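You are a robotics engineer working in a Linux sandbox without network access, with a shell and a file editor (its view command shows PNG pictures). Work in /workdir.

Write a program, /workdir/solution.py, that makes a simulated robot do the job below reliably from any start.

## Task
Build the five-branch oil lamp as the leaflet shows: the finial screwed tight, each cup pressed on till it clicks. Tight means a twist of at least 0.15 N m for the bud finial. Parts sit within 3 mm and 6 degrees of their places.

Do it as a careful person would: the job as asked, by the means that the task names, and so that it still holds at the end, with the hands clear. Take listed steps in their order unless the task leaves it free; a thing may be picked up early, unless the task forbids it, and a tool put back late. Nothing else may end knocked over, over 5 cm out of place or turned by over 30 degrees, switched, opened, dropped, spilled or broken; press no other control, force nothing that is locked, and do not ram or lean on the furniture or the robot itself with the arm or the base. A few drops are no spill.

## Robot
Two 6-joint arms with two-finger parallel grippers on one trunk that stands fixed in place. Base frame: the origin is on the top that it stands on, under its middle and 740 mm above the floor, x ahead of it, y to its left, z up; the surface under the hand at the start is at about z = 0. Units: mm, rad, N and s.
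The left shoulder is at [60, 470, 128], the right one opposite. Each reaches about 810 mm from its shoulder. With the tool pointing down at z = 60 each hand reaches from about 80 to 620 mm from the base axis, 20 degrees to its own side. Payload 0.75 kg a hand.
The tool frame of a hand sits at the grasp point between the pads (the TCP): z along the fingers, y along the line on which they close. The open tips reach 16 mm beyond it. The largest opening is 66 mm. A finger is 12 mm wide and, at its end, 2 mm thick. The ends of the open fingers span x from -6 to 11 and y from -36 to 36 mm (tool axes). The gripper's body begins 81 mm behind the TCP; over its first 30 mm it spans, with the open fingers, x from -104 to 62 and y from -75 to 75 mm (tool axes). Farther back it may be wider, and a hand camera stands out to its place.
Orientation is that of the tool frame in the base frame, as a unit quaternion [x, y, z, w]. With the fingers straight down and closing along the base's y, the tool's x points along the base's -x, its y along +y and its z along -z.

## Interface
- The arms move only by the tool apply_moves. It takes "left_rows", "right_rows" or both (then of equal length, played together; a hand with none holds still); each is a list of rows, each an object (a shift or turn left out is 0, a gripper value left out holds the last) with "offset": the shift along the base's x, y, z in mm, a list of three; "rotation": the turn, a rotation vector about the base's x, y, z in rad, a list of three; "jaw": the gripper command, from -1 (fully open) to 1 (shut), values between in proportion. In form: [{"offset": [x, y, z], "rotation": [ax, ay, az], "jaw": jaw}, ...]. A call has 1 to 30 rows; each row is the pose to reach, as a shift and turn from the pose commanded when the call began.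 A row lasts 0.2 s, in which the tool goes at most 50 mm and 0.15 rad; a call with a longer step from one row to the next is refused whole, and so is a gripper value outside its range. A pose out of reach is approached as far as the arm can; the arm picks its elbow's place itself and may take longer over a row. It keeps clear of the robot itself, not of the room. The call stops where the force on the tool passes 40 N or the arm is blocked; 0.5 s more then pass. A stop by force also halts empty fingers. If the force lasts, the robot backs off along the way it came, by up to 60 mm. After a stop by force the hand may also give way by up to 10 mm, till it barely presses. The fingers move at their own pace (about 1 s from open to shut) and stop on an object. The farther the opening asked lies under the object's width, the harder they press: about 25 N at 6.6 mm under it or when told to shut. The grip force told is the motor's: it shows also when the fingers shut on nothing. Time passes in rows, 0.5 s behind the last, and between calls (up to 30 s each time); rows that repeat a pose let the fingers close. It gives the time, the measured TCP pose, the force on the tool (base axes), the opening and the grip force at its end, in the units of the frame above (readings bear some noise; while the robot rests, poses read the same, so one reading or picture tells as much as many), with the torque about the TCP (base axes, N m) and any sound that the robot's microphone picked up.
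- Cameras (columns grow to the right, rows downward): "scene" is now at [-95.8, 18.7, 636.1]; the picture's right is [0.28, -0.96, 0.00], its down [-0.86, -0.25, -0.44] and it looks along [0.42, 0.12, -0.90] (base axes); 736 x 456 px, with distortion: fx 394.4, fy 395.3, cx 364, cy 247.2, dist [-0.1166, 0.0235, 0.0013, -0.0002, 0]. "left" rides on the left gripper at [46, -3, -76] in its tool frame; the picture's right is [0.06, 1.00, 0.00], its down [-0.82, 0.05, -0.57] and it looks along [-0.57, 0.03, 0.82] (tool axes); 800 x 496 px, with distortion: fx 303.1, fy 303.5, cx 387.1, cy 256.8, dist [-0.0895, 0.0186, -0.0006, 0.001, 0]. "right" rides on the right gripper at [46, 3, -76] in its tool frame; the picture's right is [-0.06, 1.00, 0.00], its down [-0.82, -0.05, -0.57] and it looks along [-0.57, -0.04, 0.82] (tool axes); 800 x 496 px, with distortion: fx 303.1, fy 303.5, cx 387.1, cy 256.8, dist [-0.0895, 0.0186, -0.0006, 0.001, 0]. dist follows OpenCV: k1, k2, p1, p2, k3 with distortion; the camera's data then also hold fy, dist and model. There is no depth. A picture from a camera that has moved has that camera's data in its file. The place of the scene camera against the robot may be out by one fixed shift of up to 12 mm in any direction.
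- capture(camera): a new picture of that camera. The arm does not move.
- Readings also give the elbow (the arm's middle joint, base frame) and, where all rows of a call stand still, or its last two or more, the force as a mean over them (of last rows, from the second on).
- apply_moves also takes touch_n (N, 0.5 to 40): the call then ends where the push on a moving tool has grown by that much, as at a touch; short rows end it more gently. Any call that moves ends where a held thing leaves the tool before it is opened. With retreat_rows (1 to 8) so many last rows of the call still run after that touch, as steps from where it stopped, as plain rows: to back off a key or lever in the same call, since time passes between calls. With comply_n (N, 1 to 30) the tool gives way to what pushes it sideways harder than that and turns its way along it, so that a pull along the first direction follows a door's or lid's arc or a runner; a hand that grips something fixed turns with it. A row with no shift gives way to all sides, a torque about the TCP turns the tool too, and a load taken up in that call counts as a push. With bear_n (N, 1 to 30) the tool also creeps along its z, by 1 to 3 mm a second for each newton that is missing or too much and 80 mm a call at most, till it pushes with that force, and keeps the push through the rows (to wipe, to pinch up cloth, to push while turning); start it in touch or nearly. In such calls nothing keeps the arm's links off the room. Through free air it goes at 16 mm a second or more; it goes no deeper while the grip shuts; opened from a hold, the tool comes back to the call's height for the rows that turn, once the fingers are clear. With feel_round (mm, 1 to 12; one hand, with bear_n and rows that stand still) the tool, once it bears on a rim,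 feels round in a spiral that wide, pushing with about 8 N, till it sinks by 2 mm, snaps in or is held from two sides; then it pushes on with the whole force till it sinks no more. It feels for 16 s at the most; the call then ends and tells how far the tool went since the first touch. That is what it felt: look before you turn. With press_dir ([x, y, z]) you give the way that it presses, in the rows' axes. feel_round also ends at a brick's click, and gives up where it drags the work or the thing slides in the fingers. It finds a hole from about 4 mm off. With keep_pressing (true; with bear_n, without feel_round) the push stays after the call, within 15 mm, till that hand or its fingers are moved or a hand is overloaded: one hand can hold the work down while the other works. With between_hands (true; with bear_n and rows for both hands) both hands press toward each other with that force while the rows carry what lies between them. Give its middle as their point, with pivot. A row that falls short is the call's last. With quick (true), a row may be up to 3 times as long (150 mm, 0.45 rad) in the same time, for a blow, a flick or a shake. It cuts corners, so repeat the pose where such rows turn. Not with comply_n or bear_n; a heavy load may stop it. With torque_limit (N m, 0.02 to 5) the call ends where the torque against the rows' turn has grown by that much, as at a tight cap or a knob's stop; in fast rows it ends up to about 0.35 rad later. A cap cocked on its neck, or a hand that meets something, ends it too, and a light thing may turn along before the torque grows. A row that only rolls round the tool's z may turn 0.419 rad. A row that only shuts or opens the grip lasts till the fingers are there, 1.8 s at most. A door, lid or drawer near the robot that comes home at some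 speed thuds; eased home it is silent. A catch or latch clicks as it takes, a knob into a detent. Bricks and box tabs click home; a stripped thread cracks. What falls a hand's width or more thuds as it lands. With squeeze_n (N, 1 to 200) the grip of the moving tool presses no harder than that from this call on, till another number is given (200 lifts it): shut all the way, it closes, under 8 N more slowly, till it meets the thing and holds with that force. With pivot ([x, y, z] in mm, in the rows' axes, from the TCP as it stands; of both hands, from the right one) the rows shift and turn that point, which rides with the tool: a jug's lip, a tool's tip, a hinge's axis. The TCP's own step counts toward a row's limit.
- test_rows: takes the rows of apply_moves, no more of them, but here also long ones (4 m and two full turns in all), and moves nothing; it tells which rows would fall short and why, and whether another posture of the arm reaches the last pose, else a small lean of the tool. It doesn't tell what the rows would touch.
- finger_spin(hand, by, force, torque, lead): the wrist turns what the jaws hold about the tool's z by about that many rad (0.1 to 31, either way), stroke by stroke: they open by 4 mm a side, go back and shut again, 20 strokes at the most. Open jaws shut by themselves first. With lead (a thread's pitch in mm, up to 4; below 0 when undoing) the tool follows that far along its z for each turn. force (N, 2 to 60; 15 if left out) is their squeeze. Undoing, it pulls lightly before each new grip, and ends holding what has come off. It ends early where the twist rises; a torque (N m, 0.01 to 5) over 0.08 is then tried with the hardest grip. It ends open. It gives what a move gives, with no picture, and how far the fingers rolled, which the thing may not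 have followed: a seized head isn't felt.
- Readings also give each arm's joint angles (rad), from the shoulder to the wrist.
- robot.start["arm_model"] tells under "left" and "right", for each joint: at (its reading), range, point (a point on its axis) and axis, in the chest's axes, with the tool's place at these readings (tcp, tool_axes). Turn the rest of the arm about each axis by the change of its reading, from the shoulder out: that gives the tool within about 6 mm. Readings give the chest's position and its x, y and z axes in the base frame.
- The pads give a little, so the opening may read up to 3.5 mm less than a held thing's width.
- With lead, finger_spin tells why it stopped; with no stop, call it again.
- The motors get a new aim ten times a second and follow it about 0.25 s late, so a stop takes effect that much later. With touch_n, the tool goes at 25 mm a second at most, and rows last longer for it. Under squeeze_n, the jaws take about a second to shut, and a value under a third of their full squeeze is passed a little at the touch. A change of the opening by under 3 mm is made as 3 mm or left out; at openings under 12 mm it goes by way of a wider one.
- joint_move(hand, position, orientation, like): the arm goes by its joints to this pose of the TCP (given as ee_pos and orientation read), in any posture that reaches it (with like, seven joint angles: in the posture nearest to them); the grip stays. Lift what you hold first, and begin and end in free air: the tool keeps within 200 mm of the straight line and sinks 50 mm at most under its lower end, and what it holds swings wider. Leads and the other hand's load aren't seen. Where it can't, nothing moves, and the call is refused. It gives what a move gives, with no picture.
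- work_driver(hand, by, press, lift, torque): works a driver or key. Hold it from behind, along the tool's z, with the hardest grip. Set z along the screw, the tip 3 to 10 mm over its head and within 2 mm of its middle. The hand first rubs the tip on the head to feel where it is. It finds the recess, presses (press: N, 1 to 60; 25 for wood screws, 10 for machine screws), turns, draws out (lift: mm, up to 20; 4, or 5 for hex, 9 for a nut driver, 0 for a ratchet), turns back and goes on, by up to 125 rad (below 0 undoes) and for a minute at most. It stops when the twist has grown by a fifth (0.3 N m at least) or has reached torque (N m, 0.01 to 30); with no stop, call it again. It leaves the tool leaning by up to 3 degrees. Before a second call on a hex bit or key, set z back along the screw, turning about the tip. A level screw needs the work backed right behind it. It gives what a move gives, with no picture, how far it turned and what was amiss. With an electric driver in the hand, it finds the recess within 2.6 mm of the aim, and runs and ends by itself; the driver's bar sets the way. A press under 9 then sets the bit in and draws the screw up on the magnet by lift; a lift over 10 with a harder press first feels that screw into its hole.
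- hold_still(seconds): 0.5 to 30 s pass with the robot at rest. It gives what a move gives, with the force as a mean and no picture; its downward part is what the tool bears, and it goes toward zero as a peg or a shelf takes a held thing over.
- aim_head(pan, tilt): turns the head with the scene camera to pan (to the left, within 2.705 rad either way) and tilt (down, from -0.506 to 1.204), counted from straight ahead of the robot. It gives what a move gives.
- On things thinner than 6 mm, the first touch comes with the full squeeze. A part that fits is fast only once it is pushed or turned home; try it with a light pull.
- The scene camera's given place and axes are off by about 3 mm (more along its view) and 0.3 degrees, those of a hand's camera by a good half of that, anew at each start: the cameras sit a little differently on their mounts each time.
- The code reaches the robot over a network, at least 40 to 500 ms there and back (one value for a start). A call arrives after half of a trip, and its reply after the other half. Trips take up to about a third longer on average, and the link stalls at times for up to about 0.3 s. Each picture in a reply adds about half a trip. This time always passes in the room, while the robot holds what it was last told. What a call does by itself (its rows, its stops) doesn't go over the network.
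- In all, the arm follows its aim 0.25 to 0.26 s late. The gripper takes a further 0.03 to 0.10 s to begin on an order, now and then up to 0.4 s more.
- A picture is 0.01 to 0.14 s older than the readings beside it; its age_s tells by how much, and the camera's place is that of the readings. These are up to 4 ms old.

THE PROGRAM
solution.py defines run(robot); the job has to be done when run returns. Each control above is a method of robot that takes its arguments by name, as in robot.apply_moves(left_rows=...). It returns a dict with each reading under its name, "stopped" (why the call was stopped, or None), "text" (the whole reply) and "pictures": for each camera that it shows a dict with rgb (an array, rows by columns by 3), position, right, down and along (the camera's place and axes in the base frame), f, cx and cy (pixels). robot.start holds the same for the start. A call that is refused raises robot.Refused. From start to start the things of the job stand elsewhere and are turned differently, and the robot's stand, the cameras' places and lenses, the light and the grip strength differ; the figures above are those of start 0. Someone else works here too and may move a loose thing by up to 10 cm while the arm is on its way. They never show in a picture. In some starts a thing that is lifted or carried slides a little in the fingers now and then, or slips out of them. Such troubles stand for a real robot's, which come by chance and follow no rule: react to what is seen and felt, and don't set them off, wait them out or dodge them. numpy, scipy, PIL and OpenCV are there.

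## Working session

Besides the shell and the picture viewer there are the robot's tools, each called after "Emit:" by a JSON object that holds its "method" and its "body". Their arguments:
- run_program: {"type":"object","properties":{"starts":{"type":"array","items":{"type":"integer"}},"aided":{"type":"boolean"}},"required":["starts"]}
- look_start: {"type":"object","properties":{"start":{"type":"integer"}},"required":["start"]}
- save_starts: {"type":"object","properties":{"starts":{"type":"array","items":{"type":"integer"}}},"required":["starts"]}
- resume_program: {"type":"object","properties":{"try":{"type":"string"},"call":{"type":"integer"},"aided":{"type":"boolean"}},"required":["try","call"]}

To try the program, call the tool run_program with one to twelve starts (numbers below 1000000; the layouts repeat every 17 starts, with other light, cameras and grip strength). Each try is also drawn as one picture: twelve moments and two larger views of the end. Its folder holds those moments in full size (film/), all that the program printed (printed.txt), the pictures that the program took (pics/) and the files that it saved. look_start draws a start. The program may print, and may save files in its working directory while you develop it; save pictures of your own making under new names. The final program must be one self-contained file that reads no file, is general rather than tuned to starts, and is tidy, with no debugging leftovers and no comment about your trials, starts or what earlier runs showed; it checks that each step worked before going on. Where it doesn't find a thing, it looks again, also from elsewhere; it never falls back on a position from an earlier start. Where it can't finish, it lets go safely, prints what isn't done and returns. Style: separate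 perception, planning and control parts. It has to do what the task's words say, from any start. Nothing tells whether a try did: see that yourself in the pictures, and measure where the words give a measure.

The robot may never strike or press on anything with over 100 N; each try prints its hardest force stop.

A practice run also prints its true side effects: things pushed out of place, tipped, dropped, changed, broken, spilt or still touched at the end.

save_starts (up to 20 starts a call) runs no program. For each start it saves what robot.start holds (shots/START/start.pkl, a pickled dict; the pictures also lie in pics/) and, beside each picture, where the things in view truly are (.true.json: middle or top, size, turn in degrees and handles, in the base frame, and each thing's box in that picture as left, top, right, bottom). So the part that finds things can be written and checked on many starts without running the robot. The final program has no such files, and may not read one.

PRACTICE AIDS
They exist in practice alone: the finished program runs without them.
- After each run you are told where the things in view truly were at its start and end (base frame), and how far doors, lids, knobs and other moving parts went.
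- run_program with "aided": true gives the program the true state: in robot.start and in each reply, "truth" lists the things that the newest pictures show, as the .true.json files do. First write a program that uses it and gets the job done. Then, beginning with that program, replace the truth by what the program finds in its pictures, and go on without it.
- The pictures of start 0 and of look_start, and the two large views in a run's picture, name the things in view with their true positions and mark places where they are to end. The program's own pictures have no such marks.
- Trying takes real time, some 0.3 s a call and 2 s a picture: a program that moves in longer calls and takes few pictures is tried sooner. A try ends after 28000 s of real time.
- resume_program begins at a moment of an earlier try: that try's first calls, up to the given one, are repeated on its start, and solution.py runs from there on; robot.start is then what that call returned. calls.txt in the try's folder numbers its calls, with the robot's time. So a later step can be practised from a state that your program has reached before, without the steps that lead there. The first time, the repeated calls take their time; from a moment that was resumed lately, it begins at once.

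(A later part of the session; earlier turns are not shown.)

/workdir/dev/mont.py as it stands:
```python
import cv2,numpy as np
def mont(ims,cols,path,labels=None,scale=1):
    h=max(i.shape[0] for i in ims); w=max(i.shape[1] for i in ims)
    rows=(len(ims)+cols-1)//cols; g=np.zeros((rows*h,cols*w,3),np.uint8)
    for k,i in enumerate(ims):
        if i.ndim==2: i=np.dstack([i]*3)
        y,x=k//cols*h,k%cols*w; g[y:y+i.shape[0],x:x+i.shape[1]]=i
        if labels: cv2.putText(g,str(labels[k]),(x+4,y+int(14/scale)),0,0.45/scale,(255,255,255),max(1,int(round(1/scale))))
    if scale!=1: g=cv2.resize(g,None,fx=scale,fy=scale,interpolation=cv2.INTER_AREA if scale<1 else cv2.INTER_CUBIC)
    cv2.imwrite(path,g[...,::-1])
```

View /workdir/tmp/a.png

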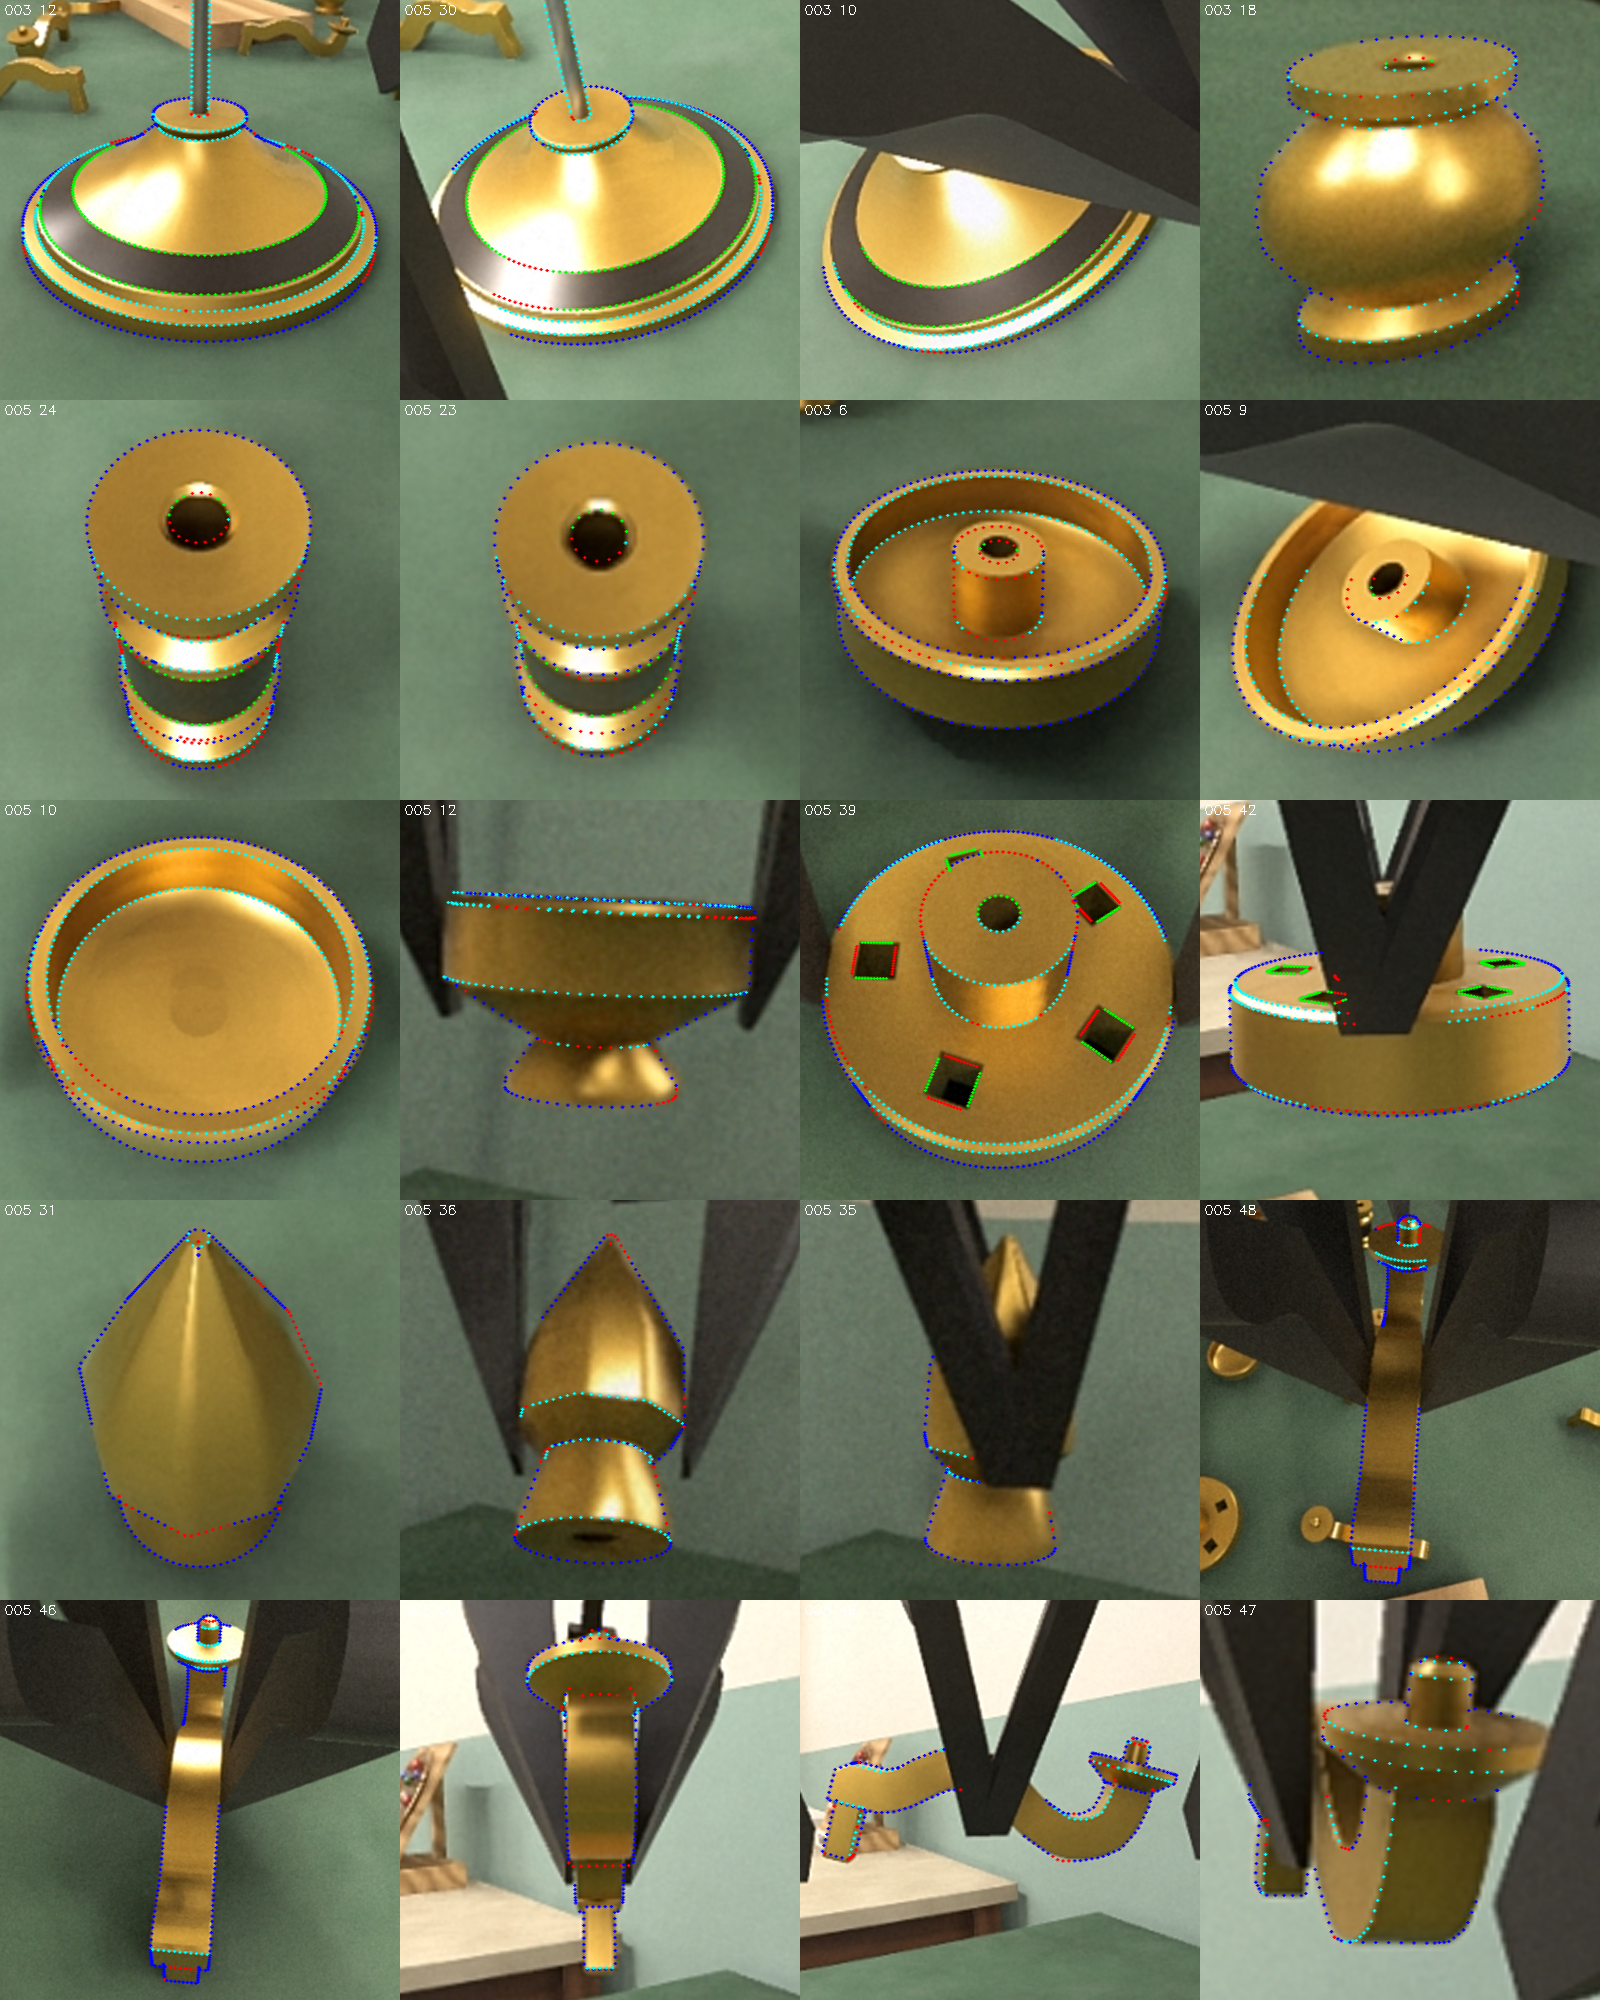

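```bash
cd /workdir; ls -la . src dev tmp runs; cat src/10_geometry.py; cat src/20_solids.py
```

```text
.:
total 40
drwxr-xr-x  9 agent agent 4096 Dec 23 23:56 .
drwxr-xr-x 22 root  root  4096 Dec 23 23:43 ..
drwxr-xr-x  3 agent agent 4096 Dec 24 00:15 dev
drwxr-xr-x  2 agent agent 4096 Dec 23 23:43 pics
drwxr-xr-x  6 agent agent 4096 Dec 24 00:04 runs
drwxr-xr-x 19 agent agent 4096 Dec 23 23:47 shots
-rw-r--r--  1 agent agent 2199 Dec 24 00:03 solution.py
drwxr-xr-x  2 agent agent 4096 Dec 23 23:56 src
drwxr-xr-x  3 agent agent 4096 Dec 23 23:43 start0
drwxr-xr-x  2 agent agent 4096 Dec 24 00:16 tmp

dev:
total 64
drwxr-xr-x 3 agent agent 4096 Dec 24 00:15 .
drwxr-xr-x 9 agent agent 4096 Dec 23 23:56 ..
drwxr-xr-x 2 agent agent 4096 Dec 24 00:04 __pycache__
-rw-r--r-- 1 agent agent 3384 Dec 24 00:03 arm1.py
-rw-r--r-- 1 agent agent 1462 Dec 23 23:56 cal1.py
-rw-r--r-- 1 agent agent  711 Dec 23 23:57 cal2.py
-rw-r--r-- 1 agent agent  775 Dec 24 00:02 cal3.py
-rw-r--r-- 1 agent agent 1610 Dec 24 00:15 cal4.py
-rw-r--r-- 1 agent agent 1583 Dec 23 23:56 core.py
-rw-r--r-- 1 agent agent 2916 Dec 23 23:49 lib0.py
-rw-r--r-- 1 agent agent 1413 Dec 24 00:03 models0.py
-rw-r--r-- 1 agent agent  623 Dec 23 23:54 mont.py
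-rw-r--r-- 1 agent agent 2023 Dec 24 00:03 rect.py
-rw-r--r-- 1 agent agent 7417 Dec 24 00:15 shapeba.py
-rw-r--r-- 1 agent agent  769 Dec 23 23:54 v0.py

runs:
total 24
drwxr-xr-x 6 agent agent 4096 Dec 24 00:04 .
drwxr-xr-x 9 agent agent 4096 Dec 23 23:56 ..
drwxr-xr-x 4 agent agent 4096 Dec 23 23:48 002_start6
drwxr-xr-x 4 agent agent 4096 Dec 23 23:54 003_start6
drwxr-xr-x 4 agent agent 4096 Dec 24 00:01 004_start6
drwxr-xr-x 4 agent agent 4096 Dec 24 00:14 005_start6

src:
total 44
drwxr-xr-x 2 agent agent  4096 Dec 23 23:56 .
drwxr-xr-x 9 agent agent  4096 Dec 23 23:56 ..
-rw-r--r-- 1 agent agent  2941 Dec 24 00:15 10_geometry.py
-rw-r--r-- 1 agent agent 12644 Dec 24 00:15 20_solids.py
-rw-r--r-- 1 agent agent 13539 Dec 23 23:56 40_vision.py

tmp:
total 12960
drwxr-xr-x 2 agent agent    4096 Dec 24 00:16 .
drwxr-xr-x 9 agent agent    4096 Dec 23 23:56 ..
-rw-r--r-- 1 agent agent    2764 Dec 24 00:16 O.pkl
-rw-r--r-- 1 agent agent 3799399 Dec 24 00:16 a.png
-rw-r--r-- 1 agent agent 1723680 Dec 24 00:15 b.png
-rw-r--r-- 1 agent agent 2796205 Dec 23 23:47 g0.png
-rw-r--r-- 1 agent agent 2668329 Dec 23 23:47 g1.png
-rw-r--r-- 1 agent agent 2249989 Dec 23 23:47 g2.png
-rw-r--r-- 1 agent agent    5082 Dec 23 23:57 poses1.pkl
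-rw-r--r-- 1 agent agent    4060 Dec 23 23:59 ps.txt
import cv2
import numpy as np
from scipy.spatial import ConvexHull
from scipy.spatial.transform import Rotation

# ======================================================================================
# Geometry: poses are 4 x 4 matrices; twists are (shift, rotation vector). mm and rad.
# ======================================================================================

UP = np.array([0.0, 0.0, 1.0])
norm = np.linalg.norm


def unit(v):
    return v / np.maximum(norm(v, axis=-1, keepdims=True), 1e-9)


def wrap(angle):
    return (angle + np.pi) % (2 * np.pi) - np.pi


def heading(v):
    return np.arctan2(v[1], v[0])


def from_twist(twist):
    pose = np.eye(4)
    pose[:3, :3] = cv2.Rodrigues(np.array(twist[3:], float))[0]
    pose[:3, 3] = twist[:3]
    return pose


def to_twist(pose):
    return np.r_[pose[:3, 3], Rotation.from_matrix(pose[:3, :3]).as_rotvec()]


def shift(x=0.0, y=0.0, z=0.0):
    return from_twist([x, y, z, 0, 0, 0])


def turn(x=0.0, y=0.0, z=0.0):
    return from_twist([0, 0, 0, x, y, z])


def inverse(pose):
    result = np.eye(4)
    result[:3, :3] = pose[:3, :3].T
    result[:3, 3] = -pose[:3, 3] @ pose[:3, :3]
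    return result


def apply(pose, points):
    return np.asarray(points, float) @ pose[:3, :3].T + pose[:3, 3]


def difference(goal, pose):
    """The shift and the turn, both in base axes, that lead from pose to goal."""
    return np.r_[goal[:3, 3] - pose[:3, 3], to_twist(goal @ inverse(pose))[3:]]


def displaced(pose, step):
    """The pose after a shift and a turn about its own origin, both in base axes."""
    result = from_twist(step)
    result[:3, :3] = result[:3, :3] @ pose[:3, :3]
    result[:3, 3] += pose[:3, 3]
    return result


def lean(pose):
    return np.arccos(np.clip(pose[2, 2], -1, 1))


def adjoint(pose):
    """Carries twists from the pose's own frame into the frame that it is given in."""
    axes = pose[:3, :3]
    return np.block([[axes, np.cross(pose[:3, 3], axes.T).T], [np.zeros((3, 3)), axes]])


class Frame:
    """A pose that may ride on another frame."""

    def __init__(self, pose, parent=None):
        self.pose, self.parent = pose, parent

    @property
    def world(self):
        return self.pose if self.parent is None else self.parent.world @ self.pose

    def chain(self):
        return [self] + ([] if self.parent is None else self.parent.chain())

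    def attach(self, parent, world=None):
        world = self.world if world is None else world
        self.pose = world if parent is None else inverse(parent.world) @ world
        self.parent = parent

    def doubt(self, shifts, turns, about=None):
        """Columns of twists, one standard deviation each, along the axes of a world pose."""
        sigma = np.r_[np.broadcast_to(shifts, 3), np.broadcast_to(turns, 3)]
        columns = np.diag(sigma)[:, sigma > 0]
        return columns if about is None else adjoint(inverse(self.world) @ about) @ columns
# ======================================================================================
# Shapes: what the parts look like and what room they take
# ======================================================================================

PLAIN, BRASS, DARK = range(3)  # edge kinds: any contrast, brass outline, dark on its outer side
CREASE = np.cos(np.radians(38))


class Solid:
    """A body made from a flat, counter-clockwise outline."""

    CELL, BORDER = 0.25, 2.0

    def __init__(self, outline, dark=(), brass=True):
        self.outline = np.array(outline, float)
        self.brass = brass
        self.sides = np.roll(self.outline, -1, 0) - self.outline
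        self.normals = unit(self.sides[:, ::-1] * [1, -1])
        self.before = np.roll(self.normals, 1, 0)
        self.convex = (self.before * self.sides).sum(1) < 0
        self.sharp = (self.before * self.normals).sum(1) < CREASE
        self.dark = np.isin(np.arange(len(self.outline)), dark)
        self.low, self.high = self.outline.min(0), self.outline.max(0)
        cells = (self.outline - self.low + self.BORDER) / self.CELL
        size = np.int32(cells.max(0) + self.BORDER / self.CELL) + 2
        inside = cv2.fillPoly(np.zeros(size[::-1], np.uint8), [np.int32(cells * 16)], 1, shift=4)
        self.field = self.CELL * (cv2.distanceTransform(1 - inside, cv2.DIST_L2, 5)
                                  - cv2.distanceTransform(inside, cv2.DIST_L2, 5) + inside)

    def flat_distance(self, a, b):
        near_a, near_b = (np.clip(v, low - self.BORDER, high + self.BORDER)
                          for v, low, high in zip((a, b), self.low, self.high))
        column, row = (np.int32((v - low + self.BORDER) / self.CELL + 0.5)
                       for v, low in zip((near_a, near_b), self.low))
        return self.field[row, column] + np.hypot(a - near_a, b - near_b)

    def along_sides(self, spacing):
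        """Evenly spaced points of the outline and the side that each lies on."""
        ends = np.cumsum(norm(self.sides, axis=1))
        way = np.arange(min(spacing, ends[-1]) / 2, ends[-1], spacing)
        side = np.searchsorted(ends, way)
        corners = self.outline[side] + self.sides[side]
        return corners - unit(self.sides[side]) * (ends[side] - way)[:, None], side

    def corner_edges(self, eye, points, tangents, first, second, sharp, convex, shade):
        """Of edges between two faces, those that can show: points, tangents, outsides, kinds."""
        front = [((eye - points) * n).sum(1) > 0 for n in (first, second)]
        contour = (front[0] != front[1]) & convex
        keep = contour | (front[0] & front[1] & (sharp | (shade != 0)))
        outside = np.where(front[0][:, None], np.cross(first, tangents), np.cross(tangents, second))
        border = ~contour & (shade != 0)
        outside[border] *= shade[border, None]
        kinds = np.where(border, DARK, np.where(contour & self.brass & (shade == 0), BRASS, PLAIN))
        return points[keep], tangents[keep], outside[keep], kinds[keep]


class Lathe(Solid):
    """An outline of (radius, z) turned about the upright axis through (x, 0)."""

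    def __init__(self, outline, x=0.0, **looks):
        super().__init__(outline, **looks)
        self.centre = np.array([x, 0.0, 0.0])
        radius = self.high[0]
        self.box = self.centre + [[-radius, -radius, self.low[1]], [radius, radius, self.high[1]]]

    def distance(self, points):
        radius = np.hypot(points[..., 0] - self.centre[0], points[..., 1])
        return self.flat_distance(np.maximum(radius, 1.0), points[..., 2])

    @staticmethod
    def spun(flat, angles):
        return np.c_[flat[:, 0] * np.cos(angles), flat[:, 0] * np.sin(angles), flat[:, 1]]

    @staticmethod
    def rings(radii, spacing):
        counts = np.int32(np.ceil(np.pi * radii / spacing)) * 2
        angles = np.concatenate([np.linspace(0, 2 * np.pi, n, endpoint=False) for n in counts])
        return np.repeat(np.arange(len(radii)), counts), angles

    def surface(self, spacing):
        flat = np.r_[self.along_sides(spacing)[0], self.outline[self.sharp & self.convex]]
        ring, angles = self.rings(flat[:, 0], spacing)
        return self.spun(flat[ring], angles) + self.centre

    def edges(self, eye, spacing):
        ring, angles = self.rings(self.outline[:, 0], spacing)
        shade = np.int32(self.dark) - np.roll(self.dark, 1)
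        found = [self.corner_edges(
            eye, self.spun(self.outline[ring], angles) + self.centre,
            np.c_[-np.sin(angles), np.cos(angles), 0 * angles],
            self.spun(self.before[ring], angles), self.spun(self.normals[ring], angles),
            self.sharp[ring], self.convex[ring], shade[ring])]
        flat, side = self.along_sides(spacing)
        eye = eye - self.centre
        across, upward = self.normals[side].T
        grazing = (flat[:, 0] - upward * (eye[2] - flat[:, 1]) / np.maximum(across, 1e-6)) \
            / max(norm(eye[:2]), 1e-6)
        keep = (across > 0.05) & (abs(grazing) < 0.95)
        flat, side = flat[keep], side[keep]
        for sign in (-1, 1):
            angles = heading(eye) + sign * np.arccos(grazing[keep])
            found.append((self.spun(flat, angles) + self.centre,
                          self.spun(unit(self.sides[side]), angles),
                          self.spun(self.normals[side], angles),
                          np.where(self.brass & ~self.dark[side], BRASS, PLAIN)))
        return found


class Faceted(Lathe):
    """A turned outline that is cut into flat facets."""

    def __init__(self, outline, facets):
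        super().__init__(outline)
        self.facets = facets

    def distance(self, points):
        return super().distance(points) + 0.7

    def edges(self, eye, spacing):
        half = np.pi / self.facets
        flat, side = self.along_sides(spacing)
        counts = np.int32(np.ceil(2 * half * self.outline[:, 0] / spacing))
        ring = np.repeat(np.arange(len(counts)), counts)
        share = np.concatenate([(np.arange(n) + 0.5) / max(n, 1) for n in counts])[:, None]
        never, found = np.zeros(len(side), bool), []
        for angle in 2 * half * np.arange(self.facets):
            ridge, middle = np.full(len(side), angle), np.full(len(ring), angle + half)
            found.append(self.corner_edges(
                eye, self.spun(flat, ridge), -self.spun(unit(self.sides[side]), ridge),
                self.spun(self.normals[side], ridge - half), self.spun(self.normals[side], ridge + half),
                never, ~never, 0 * side))
            ends = [self.spun(self.outline[ring], middle + sign * half) for sign in (-1, 1)]
            found.append(self.corner_edges(
                eye, ends[0] + share * (ends[1] - ends[0]), unit(ends[1] - ends[0]),
                self.spun(self.before[ring], middle), self.spun(self.normals[ring], middle),
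                self.sharp[ring], self.convex[ring], 0 * ring))
        return found


class Prism(Solid):
    """An outline of (x, z) drawn out to both sides along y."""

    def __init__(self, outline, half, **looks):
        super().__init__(outline, **looks)
        self.half = half
        self.box = np.array([[self.low[0], -half, self.low[1]], [self.high[0], half, self.high[1]]])

    def distance(self, points):
        flat = self.flat_distance(points[..., 0], points[..., 2])
        deep = abs(points[..., 1]) - self.half
        return np.where((flat > 0) & (deep > 0), np.hypot(flat, deep), np.maximum(flat, deep))

    @staticmethod
    def raised(flat, y=0.0):
        return np.c_[flat[:, 0], np.broadcast_to(y, len(flat)), flat[:, 1]]

    def surface(self, spacing):
        flat = np.r_[self.along_sides(spacing)[0], self.outline[self.sharp & self.convex]]
        layers = np.linspace(-self.half, self.half, int(2 * self.half / spacing) + 2)
        return np.concatenate([self.raised(flat, y) for y in layers])

    def edges(self, eye, spacing):
        flat, side = self.along_sides(spacing)
        every, found = np.ones(len(side), bool), []
        for sign in (-1, 1):
            wall, face = self.raised(self.normals[side]), self.raised(0 * flat, sign)
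            found.append(self.corner_edges(eye, self.raised(flat, sign * self.half),
                                           np.cross(face, wall), wall, face, every, every, 0 * side))
        count = int(np.ceil(2 * self.half / spacing))
        corner = np.repeat(np.arange(len(self.outline)), count)
        y = np.tile(((np.arange(count) + 0.5) * 2 / count - 1) * self.half, len(self.outline))
        found.append(self.corner_edges(
            eye, self.raised(self.outline[corner], y), self.raised(0 * self.outline[corner], 1),
            self.raised(self.before[corner]), self.raised(self.normals[corner]),
            self.sharp[corner], self.convex[corner], 0 * corner))
        return found


class Hull:
    """A convex body that takes room and blocks the sight but is not looked for."""

    def __init__(self, *layers):
        """Each layer is a rectangle: (x from, x to, y from, y to, z)."""
        corners = np.array([(x, y, layer[4]) for layer in layers for x in layer[:2] for y in layer[2:4]], float)
        hull = ConvexHull(corners)
        self.planes = np.unique(hull.equations.round(6), axis=0)
        self.triangles = corners[hull.simplices]
        self.box = np.array([corners.min(0), corners.max(0)])

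    def distance(self, points):
        return (points @ self.planes[:, :3].T + self.planes[:, 3]).max(-1)

    def surface(self, spacing):
        n = int(2 * norm(self.box[1] - self.box[0]) / spacing)
        shares = np.array([(i, j, n - i - j) for i in range(n + 1) for j in range(n + 1 - i)]) / n
        points = (shares @ self.triangles).reshape(-1, 3)
        points = points[np.argsort(-norm(points - self.box.mean(0), axis=1))]
        return points[np.unique(np.round(points / spacing), axis=0, return_index=True)[1]]


class Shape:
    """Solids, and the dark mouths of square sockets in a face that looks up."""

    def __init__(self, name, solids, sockets=(), socket_width=0.0, spacing=5.0):
        self.name, self.solids = name, solids
        self.sockets, self.socket_width = sockets, socket_width
        self.points = np.concatenate([solid.surface(spacing) for solid in solids])
        self.low, self.high = self.points.min(0), self.points.max(0)
        self.middle = (self.low + self.high) / 2
        self.radius = norm(self.points - self.middle, axis=1).max()

    def distance(self, points):
        return np.min([solid.distance(points) for solid in self.solids], axis=0)

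    def edges(self, eye, spacing):
        found = [edges for solid in self.solids for edges in solid.edges(eye, spacing)]
        count = int(np.ceil(1.5 * self.socket_width / spacing))
        rim = np.c_[np.full(count, 0.5), np.linspace(-0.45, 0.45, count + 2)[1:-1], np.zeros(count)]
        for socket in self.sockets:
            if eye[2] > socket[2, 3]:
                for quarter in range(4):
                    side = socket @ turn(z=quarter * np.pi / 2)
                    found.append((apply(side, rim * self.socket_width), np.tile(side[:3, 1], (count, 1)),
                                  np.tile(-side[:3, 0], (count, 1)), np.full(count, DARK)))
        return [np.concatenate(column) for column in zip(*found)]

    def hides(self, eye, points, margin=-0.3):
        """Which of the lines of sight from the eye to the points pass through the shape."""
        hidden = np.zeros(len(points), bool)
        rays = unit(eye - points)
        rays[rays == 0] = 1e-9
        for solid in self.solids:
            box = solid.box + [[-margin], [margin]]
            cuts = (box[:, None] - points) / rays
            near = np.maximum(cuts.min(0).max(1), 0)
            far = np.minimum(cuts.max(0).min(1), norm(eye - points, axis=1))
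            hit = np.flatnonzero((far > near) & ~hidden)
            if len(hit):
                steps = np.linspace(near[hit], far[hit], min(int((far - near)[hit].max()) + 3, 48)).T
                samples = points[hit, None] + steps[..., None] * rays[hit, None]
                hidden[hit] = solid.distance(samples).min(1) < margin
        return hidden


class Body(Frame):
    """A shape at a pose."""

    def __init__(self, shape, pose, parent=None):
        super().__init__(pose, parent)
        self.shape = shape

    @property
    def middle(self):
        return apply(self.world, self.shape.middle)

    @property
    def points(self):
        return apply(self.world, self.shape.points)

    def distance(self, points):
        return self.shape.distance(apply(inverse(self.world), points))
```

```bash
cd /workdir; cat src/40_vision.py; cat dev/core.py
```

```text
# ======================================================================================
# Perception, part 1: fitting shapes to the edges in pictures
# ======================================================================================


def sample(image, columns, rows):
    return cv2.remap(image, np.float32(columns), np.float32(rows), cv2.INTER_LINEAR,
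                     borderMode=cv2.BORDER_REPLICATE)


def saturate(value, knee):
    return value ** 2 / (value ** 2 + knee ** 2)


def camera_pose(picture):
    pose = shift(*picture["position"])
    axes = np.array([picture["right"], picture["down"], picture["along"]]).T
    pose[:3, :3] = Rotation.from_matrix(axes).as_matrix()
    return pose


class View(Frame):
    """A picture and the pose of its camera. Screens are bodies that only block the sight."""

    def __init__(self, picture, pose, parent=None):
        super().__init__(pose, parent)
        self.focal = np.array([picture["f"], picture.get("fy", picture["f"])])
        self.centre = np.array([picture["cx"], picture["cy"]])
        self.distortion = np.array(picture.get("dist", np.zeros(5)), float)
        self.rgb = np.asarray(picture["rgb"])
        self.size = np.array(self.rgb.shape[1::-1])
        self.screens = []
        red, green, blue = cv2.split(cv2.GaussianBlur(np.float32(self.rgb), (0, 0), 0.55))
        chroma = cv2.GaussianBlur(red - (green + blue) / 2, (0, 0), 0.6)
        luma = 0.3 * red + 0.59 * green + 0.11 * blue
        glare = 0.25 * np.clip((red - 235) / 18, 0, 1)
        warmth = np.clip(2 * chroma / (red + green + blue + 20) + glare, -0.05, 0.3)
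        self.channels = cv2.merge([luma, chroma, warmth])
        self.slopes = {}

    def to_pixels(self, local):
        k1, k2, p1, p2, k3 = self.distortion
        x, y = np.moveaxis(local[..., :2] / np.maximum(local[..., 2:], 1.0), -1, 0)
        r2 = np.minimum(x * x + y * y, 4.0)
        radial = 1 + r2 * (k1 + r2 * (k2 + r2 * k3))
        bent = np.stack([x * radial + 2 * p1 * x * y + p2 * (r2 + 2 * x * x),
                         y * radial + p1 * (r2 + 2 * y * y) + 2 * p2 * x * y], -1)
        return bent * self.focal + self.centre

    def project(self, points):
        return self.to_pixels(apply(inverse(self.world), points))

    def shows(self, points, border=4):
        local = apply(inverse(self.world), points)
        pixels = self.to_pixels(local)
        inside = ((pixels > border) & (pixels < self.size - 1 - border)).all(-1)
        return inside & (local[..., 2] > 0.4 * norm(local, axis=-1))

    def rays(self, pixels):
        matrix = np.array([[self.focal[0], 0, self.centre[0]], [0, self.focal[1], self.centre[1]], [0, 0, 1]])
        flat = cv2.undistortPoints(np.float64(pixels).reshape(-1, 1, 2), matrix, self.distortion)[:, 0]
        return np.c_[flat, np.ones(len(flat))] @ self.world[:3, :3].T

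    def on_level(self, pixels, z):
        eye, rays = self.world[:3, 3], self.rays(pixels)
        return eye + rays * ((z - eye[2]) / np.minimum(rays[:, 2:], -1e-3))

    def slope(self, blur):
        """Gradients of log brightness and of warmth, scaled to the height of a step."""
        if blur not in self.slopes:
            image = cv2.merge([np.log(self.channels[..., 0] + 20), self.channels[..., 2]])
            image = cv2.GaussianBlur(image, (0, 0), blur)
            gain = 2.5 * np.hypot(blur, 1) / 8
            self.slopes[blur] = np.dstack([cv2.Sobel(image, cv2.CV_32F, dx, 1 - dx, scale=gain) for dx in (1, 0)])
        return self.slopes[blur]

    def hidden(self, points, bodies):
        eye = self.world[:3, 3]
        hidden = np.zeros(len(points), bool)
        rays = unit(points - eye)
        for body in list(bodies) + self.screens:
            toward = body.middle - eye
            near = np.flatnonzero(~hidden & (norm(np.cross(rays, toward), axis=1) < body.shape.radius + 3))
            if len(near):
                back = inverse(body.world)
                margin = 1.2 if body in self.screens else -0.3
                hidden[near] = body.shape.hides(apply(back, eye), apply(back, points[near]), margin)
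        return hidden


class Outline:
    """The pieces of edge by which one body should show in one view."""

    SPACING = 3.0

    def __init__(self, view, body, scenery):
        self.view, self.body = view, body
        eye = apply(inverse(body.world), view.world[:3, 3])
        spacing = max(self.SPACING * norm(eye - body.shape.middle) / view.focal[0], 0.7)
        points, tangents, outsides, kinds = body.shape.edges(eye, spacing)
        world = apply(body.world, points)
        pixels = view.project(world)
        along, outward = (view.project(apply(body.world, points + 0.1 * v)) - pixels for v in (tangents, outsides))
        normals = unit(along)[:, ::-1] * [1, -1]
        normals *= np.where((normals * outward).sum(1) < 0, -1, 1)[:, None]
        lengths = np.minimum(norm(along, axis=1) * 10 * spacing / self.SPACING, 1.5)
        keep = np.flatnonzero(view.shows(world) & (lengths > 0.15))
        keep = keep[~view.hidden(world[keep], scenery)]
        self.points, self.normals, self.kinds, self.lengths = points[keep], normals[keep], kinds[keep], lengths[keep]
        self.targets = self.trust = None

    def pixels(self):
        return self.view.project(apply(self.body.world, self.points))

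    def motion(self, unknowns):
        """How the pixels move with each unknown: an array of pieces x 2 x unknowns."""
        world = apply(self.body.world, self.points)
        flow = np.moveaxis(self.view.project(world[:, None] + 0.01 * np.eye(3))
                           - self.view.project(world)[:, None], 1, 2) / 0.01
        blocks = []
        for frame, doubt in unknowns:
            sign = (frame in self.body.chain()) - (frame in self.view.chain())
            if sign:
                pose = frame.world
                local = flow @ pose[:3, :3]
                lever = apply(inverse(pose), world)[:, None]
                blocks.append(sign * np.concatenate([local, np.cross(lever, local)], 2) @ doubt)
            else:
                blocks.append(np.zeros((len(world), 2, doubt.shape[1])))
        return np.concatenate(blocks, 2)

    def match(self, reach):
        """Picks for each piece the likeliest edge of the picture along its normal."""
        pixels = self.pixels()
        offsets = np.arange(-2 * reach - 2.5, 2 * reach + 2.6, 0.5)
        line = pixels[:, None] + offsets[:, None] * self.normals[:, None]
        aside = (self.normals[:, ::-1] * [1, -1])[:, None]
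        profile = sum(sample(self.view.channels, *np.moveaxis(line + k * aside, -1, 0)) for k in (-1, 0, 1)) / 3
        slope = profile[:, 5:-3] - profile[:, 3:-5]
        strength = np.hypot(slope[..., 0], 1.3 * slope[..., 1])
        level = (profile[:, 8:, 0] + profile[:, :-8, 0]) / 2 + 20
        quality = saturate(strength / level, 0.07)
        cooling = np.clip((profile[:, :-8, 2] - profile[:, 8:, 2]) / 0.14, 0, 1)
        kinds, offsets = self.kinds[:, None], offsets[4:-4]
        quality *= np.where(kinds == BRASS, 0.35 + 0.65 * cooling, np.where(kinds == DARK, slope[..., 0] < 0, 0.6))
        peak = np.zeros(strength.shape, bool)
        peak[:, 1:-1] = (strength[:, 1:-1] > strength[:, :-2]) & (strength[:, 1:-1] >= strength[:, 2:])
        quality *= peak
        best = np.clip((quality * np.exp(-0.5 * (offsets / reach) ** 2)).argmax(1), 1, len(offsets) - 2)
        piece = np.arange(len(best))
        before, at, after = (strength[piece, best + k] for k in (-1, 0, 1))
        fine = np.clip(0.25 * (after - before) / np.maximum(2 * at - before - after, 1e-6), -0.25, 0.25)
        self.targets = pixels + (offsets[best] + fine)[:, None] * self.normals
        self.trust = quality[piece, best]

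    def misses(self):
        return ((self.targets - self.pixels()) * self.normals).sum(1)

    def confirmed(self):
        """The length of outline, in pieces, that lies on edges of the picture."""
        return (self.lengths * np.minimum(self.trust / 0.15, 1) * (abs(self.misses()) < 1.0)).sum()

    def scores(self, pixels, pieces, blur):
        """How well each of many placings (rows of pixels) of the given pieces meets edges."""
        slope = sample(self.view.slope(blur), pixels[..., 0], pixels[..., 1])
        normals, kinds = np.float32(self.normals[pieces]), self.kinds[pieces]
        light = slope[..., 0] * normals[:, 0] + slope[..., 2] * normals[:, 1]
        warm = np.maximum(-slope[..., 1] * normals[:, 0] - slope[..., 3] * normals[:, 1], 0)
        light = np.where(kinds == DARK, np.maximum(-light, 0), abs(light))
        lengths = self.lengths[pieces]
        return (light / (light + 0.3)) @ (lengths * np.where(kinds == DARK, 1.3, 0.45)) \
            + (warm / (warm + 0.15)) @ (lengths * (kinds == BRASS))


class Fit:
    """Moves the unknown frames, within their doubts, till the bodies lie on the pictures' edges."""

    PIXEL_NOISE = 0.9

    def __init__(self, views, bodies, unknowns, scenery=()):
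        self.views, self.bodies, self.unknowns = views, list(bodies), list(unknowns)
        self.scenery = self.bodies + [body for body in scenery if body not in self.bodies]
        self.origins = [frame.pose for frame, _ in self.unknowns]
        self.bounds = np.cumsum([0] + [doubt.shape[1] for _, doubt in self.unknowns])
        self.state = np.zeros(self.bounds[-1])
        self.information = np.eye(len(self.state))
        self.outlines = []

    def place(self, state):
        self.state = state
        for (frame, doubt), origin, first in zip(self.unknowns, self.origins, self.bounds):
            frame.pose = origin @ from_twist(doubt @ state[first:first + doubt.shape[1]])

    def undo(self):
        self.place(0 * self.state)

    def draw(self):
        outlines = [Outline(view, body, self.scenery) for view in self.views for body in self.bodies
                    if view.shows(body.points[::7]).any()]
        self.outlines = [outline for outline in outlines if len(outline.points) > 3]

    def search(self, tries=900, pieces=260):
        """A coarse random search over the doubts that narrows round the best placings."""
        self.draw()
        if not self.outlines:
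            return self
        random = np.random.default_rng(0)
        share = min(1.0, pieces / sum(len(outline.points) for outline in self.outlines))
        picks = [random.permutation(len(o.points))[:max(int(share * len(o.points)), 2)] for o in self.outlines]
        bases = [np.float32(o.pixels()[pick]) for o, pick in zip(self.outlines, picks)]
        motions = [np.float32(o.motion(self.unknowns)[pick]) for o, pick in zip(self.outlines, picks)]
        flat = np.concatenate(motions).reshape(-1, len(self.state))
        moved = max(np.count_nonzero(abs(flat).sum(1)) / 2, 1)
        power, axes = np.linalg.eigh(flat.T @ flat / moved)
        pixels_per_sigma = np.sqrt(np.maximum(power, 1e-9))
        best = np.zeros((1, len(self.state)))
        for blur, scatter, count, kept in ((4, 1e9, tries, 24), (4, 4, 400, 16), (2, 2.5, 400, 10),
                                           (2, 1.5, 300, 6), (1, 0.9, 300, 4), (1, 0.5, 200, 1)):
            if pixels_per_sigma.max() < 0.6 * blur:
                continue
            noise = random.normal(size=(count, len(self.state))) * np.minimum(scatter / pixels_per_sigma, 1.2)
            steps = np.r_[best, 0 * best[:1], best[np.arange(count) % len(best)]
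                          + noise * (pixels_per_sigma > 0.4 * blur) @ axes.T]
            score = -0.35 * ((self.state + steps) ** 2).sum(1)
            for outline, pick, base, motion in zip(self.outlines, picks, bases, motions):
                pixels = base + (np.float32(steps) @ motion.reshape(-1, len(self.state)).T).reshape(len(steps), -1, 2)
                score = score + outline.scores(pixels, pick, blur)
            best = steps[np.argsort(-score)[:kept]]
        self.place(self.state + best[0])
        return self

    def refine(self, reaches=((3.0, 2.0), (1.5, 1.0))):
        """Robust least squares on matched edges; the outlines are redrawn for each group."""
        for group in reaches:
            self.draw()
            if not self.outlines:
                break
            rows = np.concatenate([np.einsum("na,nak->nk", o.normals, o.motion(self.unknowns)) for o in self.outlines])
            for reach in group:
                for outline in self.outlines:
                    outline.match(reach)
                misses = np.concatenate([o.misses() for o in self.outlines])
                trust = np.concatenate([o.trust * o.lengths for o in self.outlines]) / self.PIXEL_NOISE ** 2
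                step = 0 * self.state
                for scale in (0.8, 0.5, 0.4, 0.4):
                    weights = trust / (1 + ((misses - rows @ step) / (scale * reach)) ** 2)
                    self.information = rows.T @ (rows * weights[:, None]) + np.eye(len(step))
                    step = np.linalg.solve(self.information, rows.T @ (weights * misses) - self.state)
                self.place(self.state + step)
        return self

    def solve(self, **search):
        return self.search(**search).refine()

    def support(self, body=None, view=None):
        """The share of the expected outline that was found, and its length in pieces."""
        chosen = [o for o in self.outlines if body in (None, o.body) and view in (None, o.view)]
        found = sum(outline.confirmed() for outline in chosen)
        return found / max(sum(outline.lengths.sum() for outline in chosen), 1.0), found
import glob,os,pickle,sys,time,json
sys.path.insert(0,'/workdir/dev')
for f in sorted(glob.glob('/workdir/src/*.py')): exec(compile(open(f).read(),f,'exec'))
from mont import mont
np.set_printoptions(precision=2,suppress=True,linewidth=170)
def overlay(view,outlines,k=2,box=None,flip=True):
    im=cv2.resize(view.rgb,None,fx=k,fy=k,interpolation=cv2.INTER_CUBIC)
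    for o in outlines:
        if o.view is not view: continue
        ok=(abs(o.misses())<1)&(o.trust>0.08) if o.targets is not None else np.ones(len(o.points),bool)
        for u,g,kind in zip(o.pixels(),ok,o.kinds):
            cv2.circle(im,tuple(np.int32(((u+.5)*k-.5)*16)),18,[(0,255,255),(0,0,255),(0,255,0)][kind] if g else (255,0,0),-1,cv2.LINE_AA,4)
    if box is not None:
        x0,y0,x1,y1=np.int32(np.maximum(box,0)*k); im=im[y0:y1,x0:x1]
    return im[::-1,::-1] if flip else im
def zoom(view,outlines,pts,size=400,pad=12,flip=True):
    u=view.project(pts); u=np.clip(u,0,view.size); c=(u.min(0)+u.max(0))/2; r=(u.max(0)-u.min(0)).max()/2+pad
    k=size/(2*r); im=cv2.warpAffine(view.rgb,np.array([[k,0,size/2-k*c[0]],[0,k,size/2-k*c[1]]]),(size,size),flags=cv2.INTER_CUBIC)
    for o in outlines:
        if o.view is not view: continue
        ok=(abs(o.misses())<1)&(o.trust>0.08) if o.targets is not None else np.ones(len(o.points),bool)
        for p,g,kind in zip(o.pixels(),ok,o.kinds):
            cv2.circle(im,tuple(np.int32(((p-c)*k+size/2)*16)),16,[(0,255,255),(0,0,255),(0,255,0)][kind] if g else (255,0,0),-1,cv2.LINE_AA,4)
    return np.ascontiguousarray(im[::-1,::-1]) if flip else im
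```

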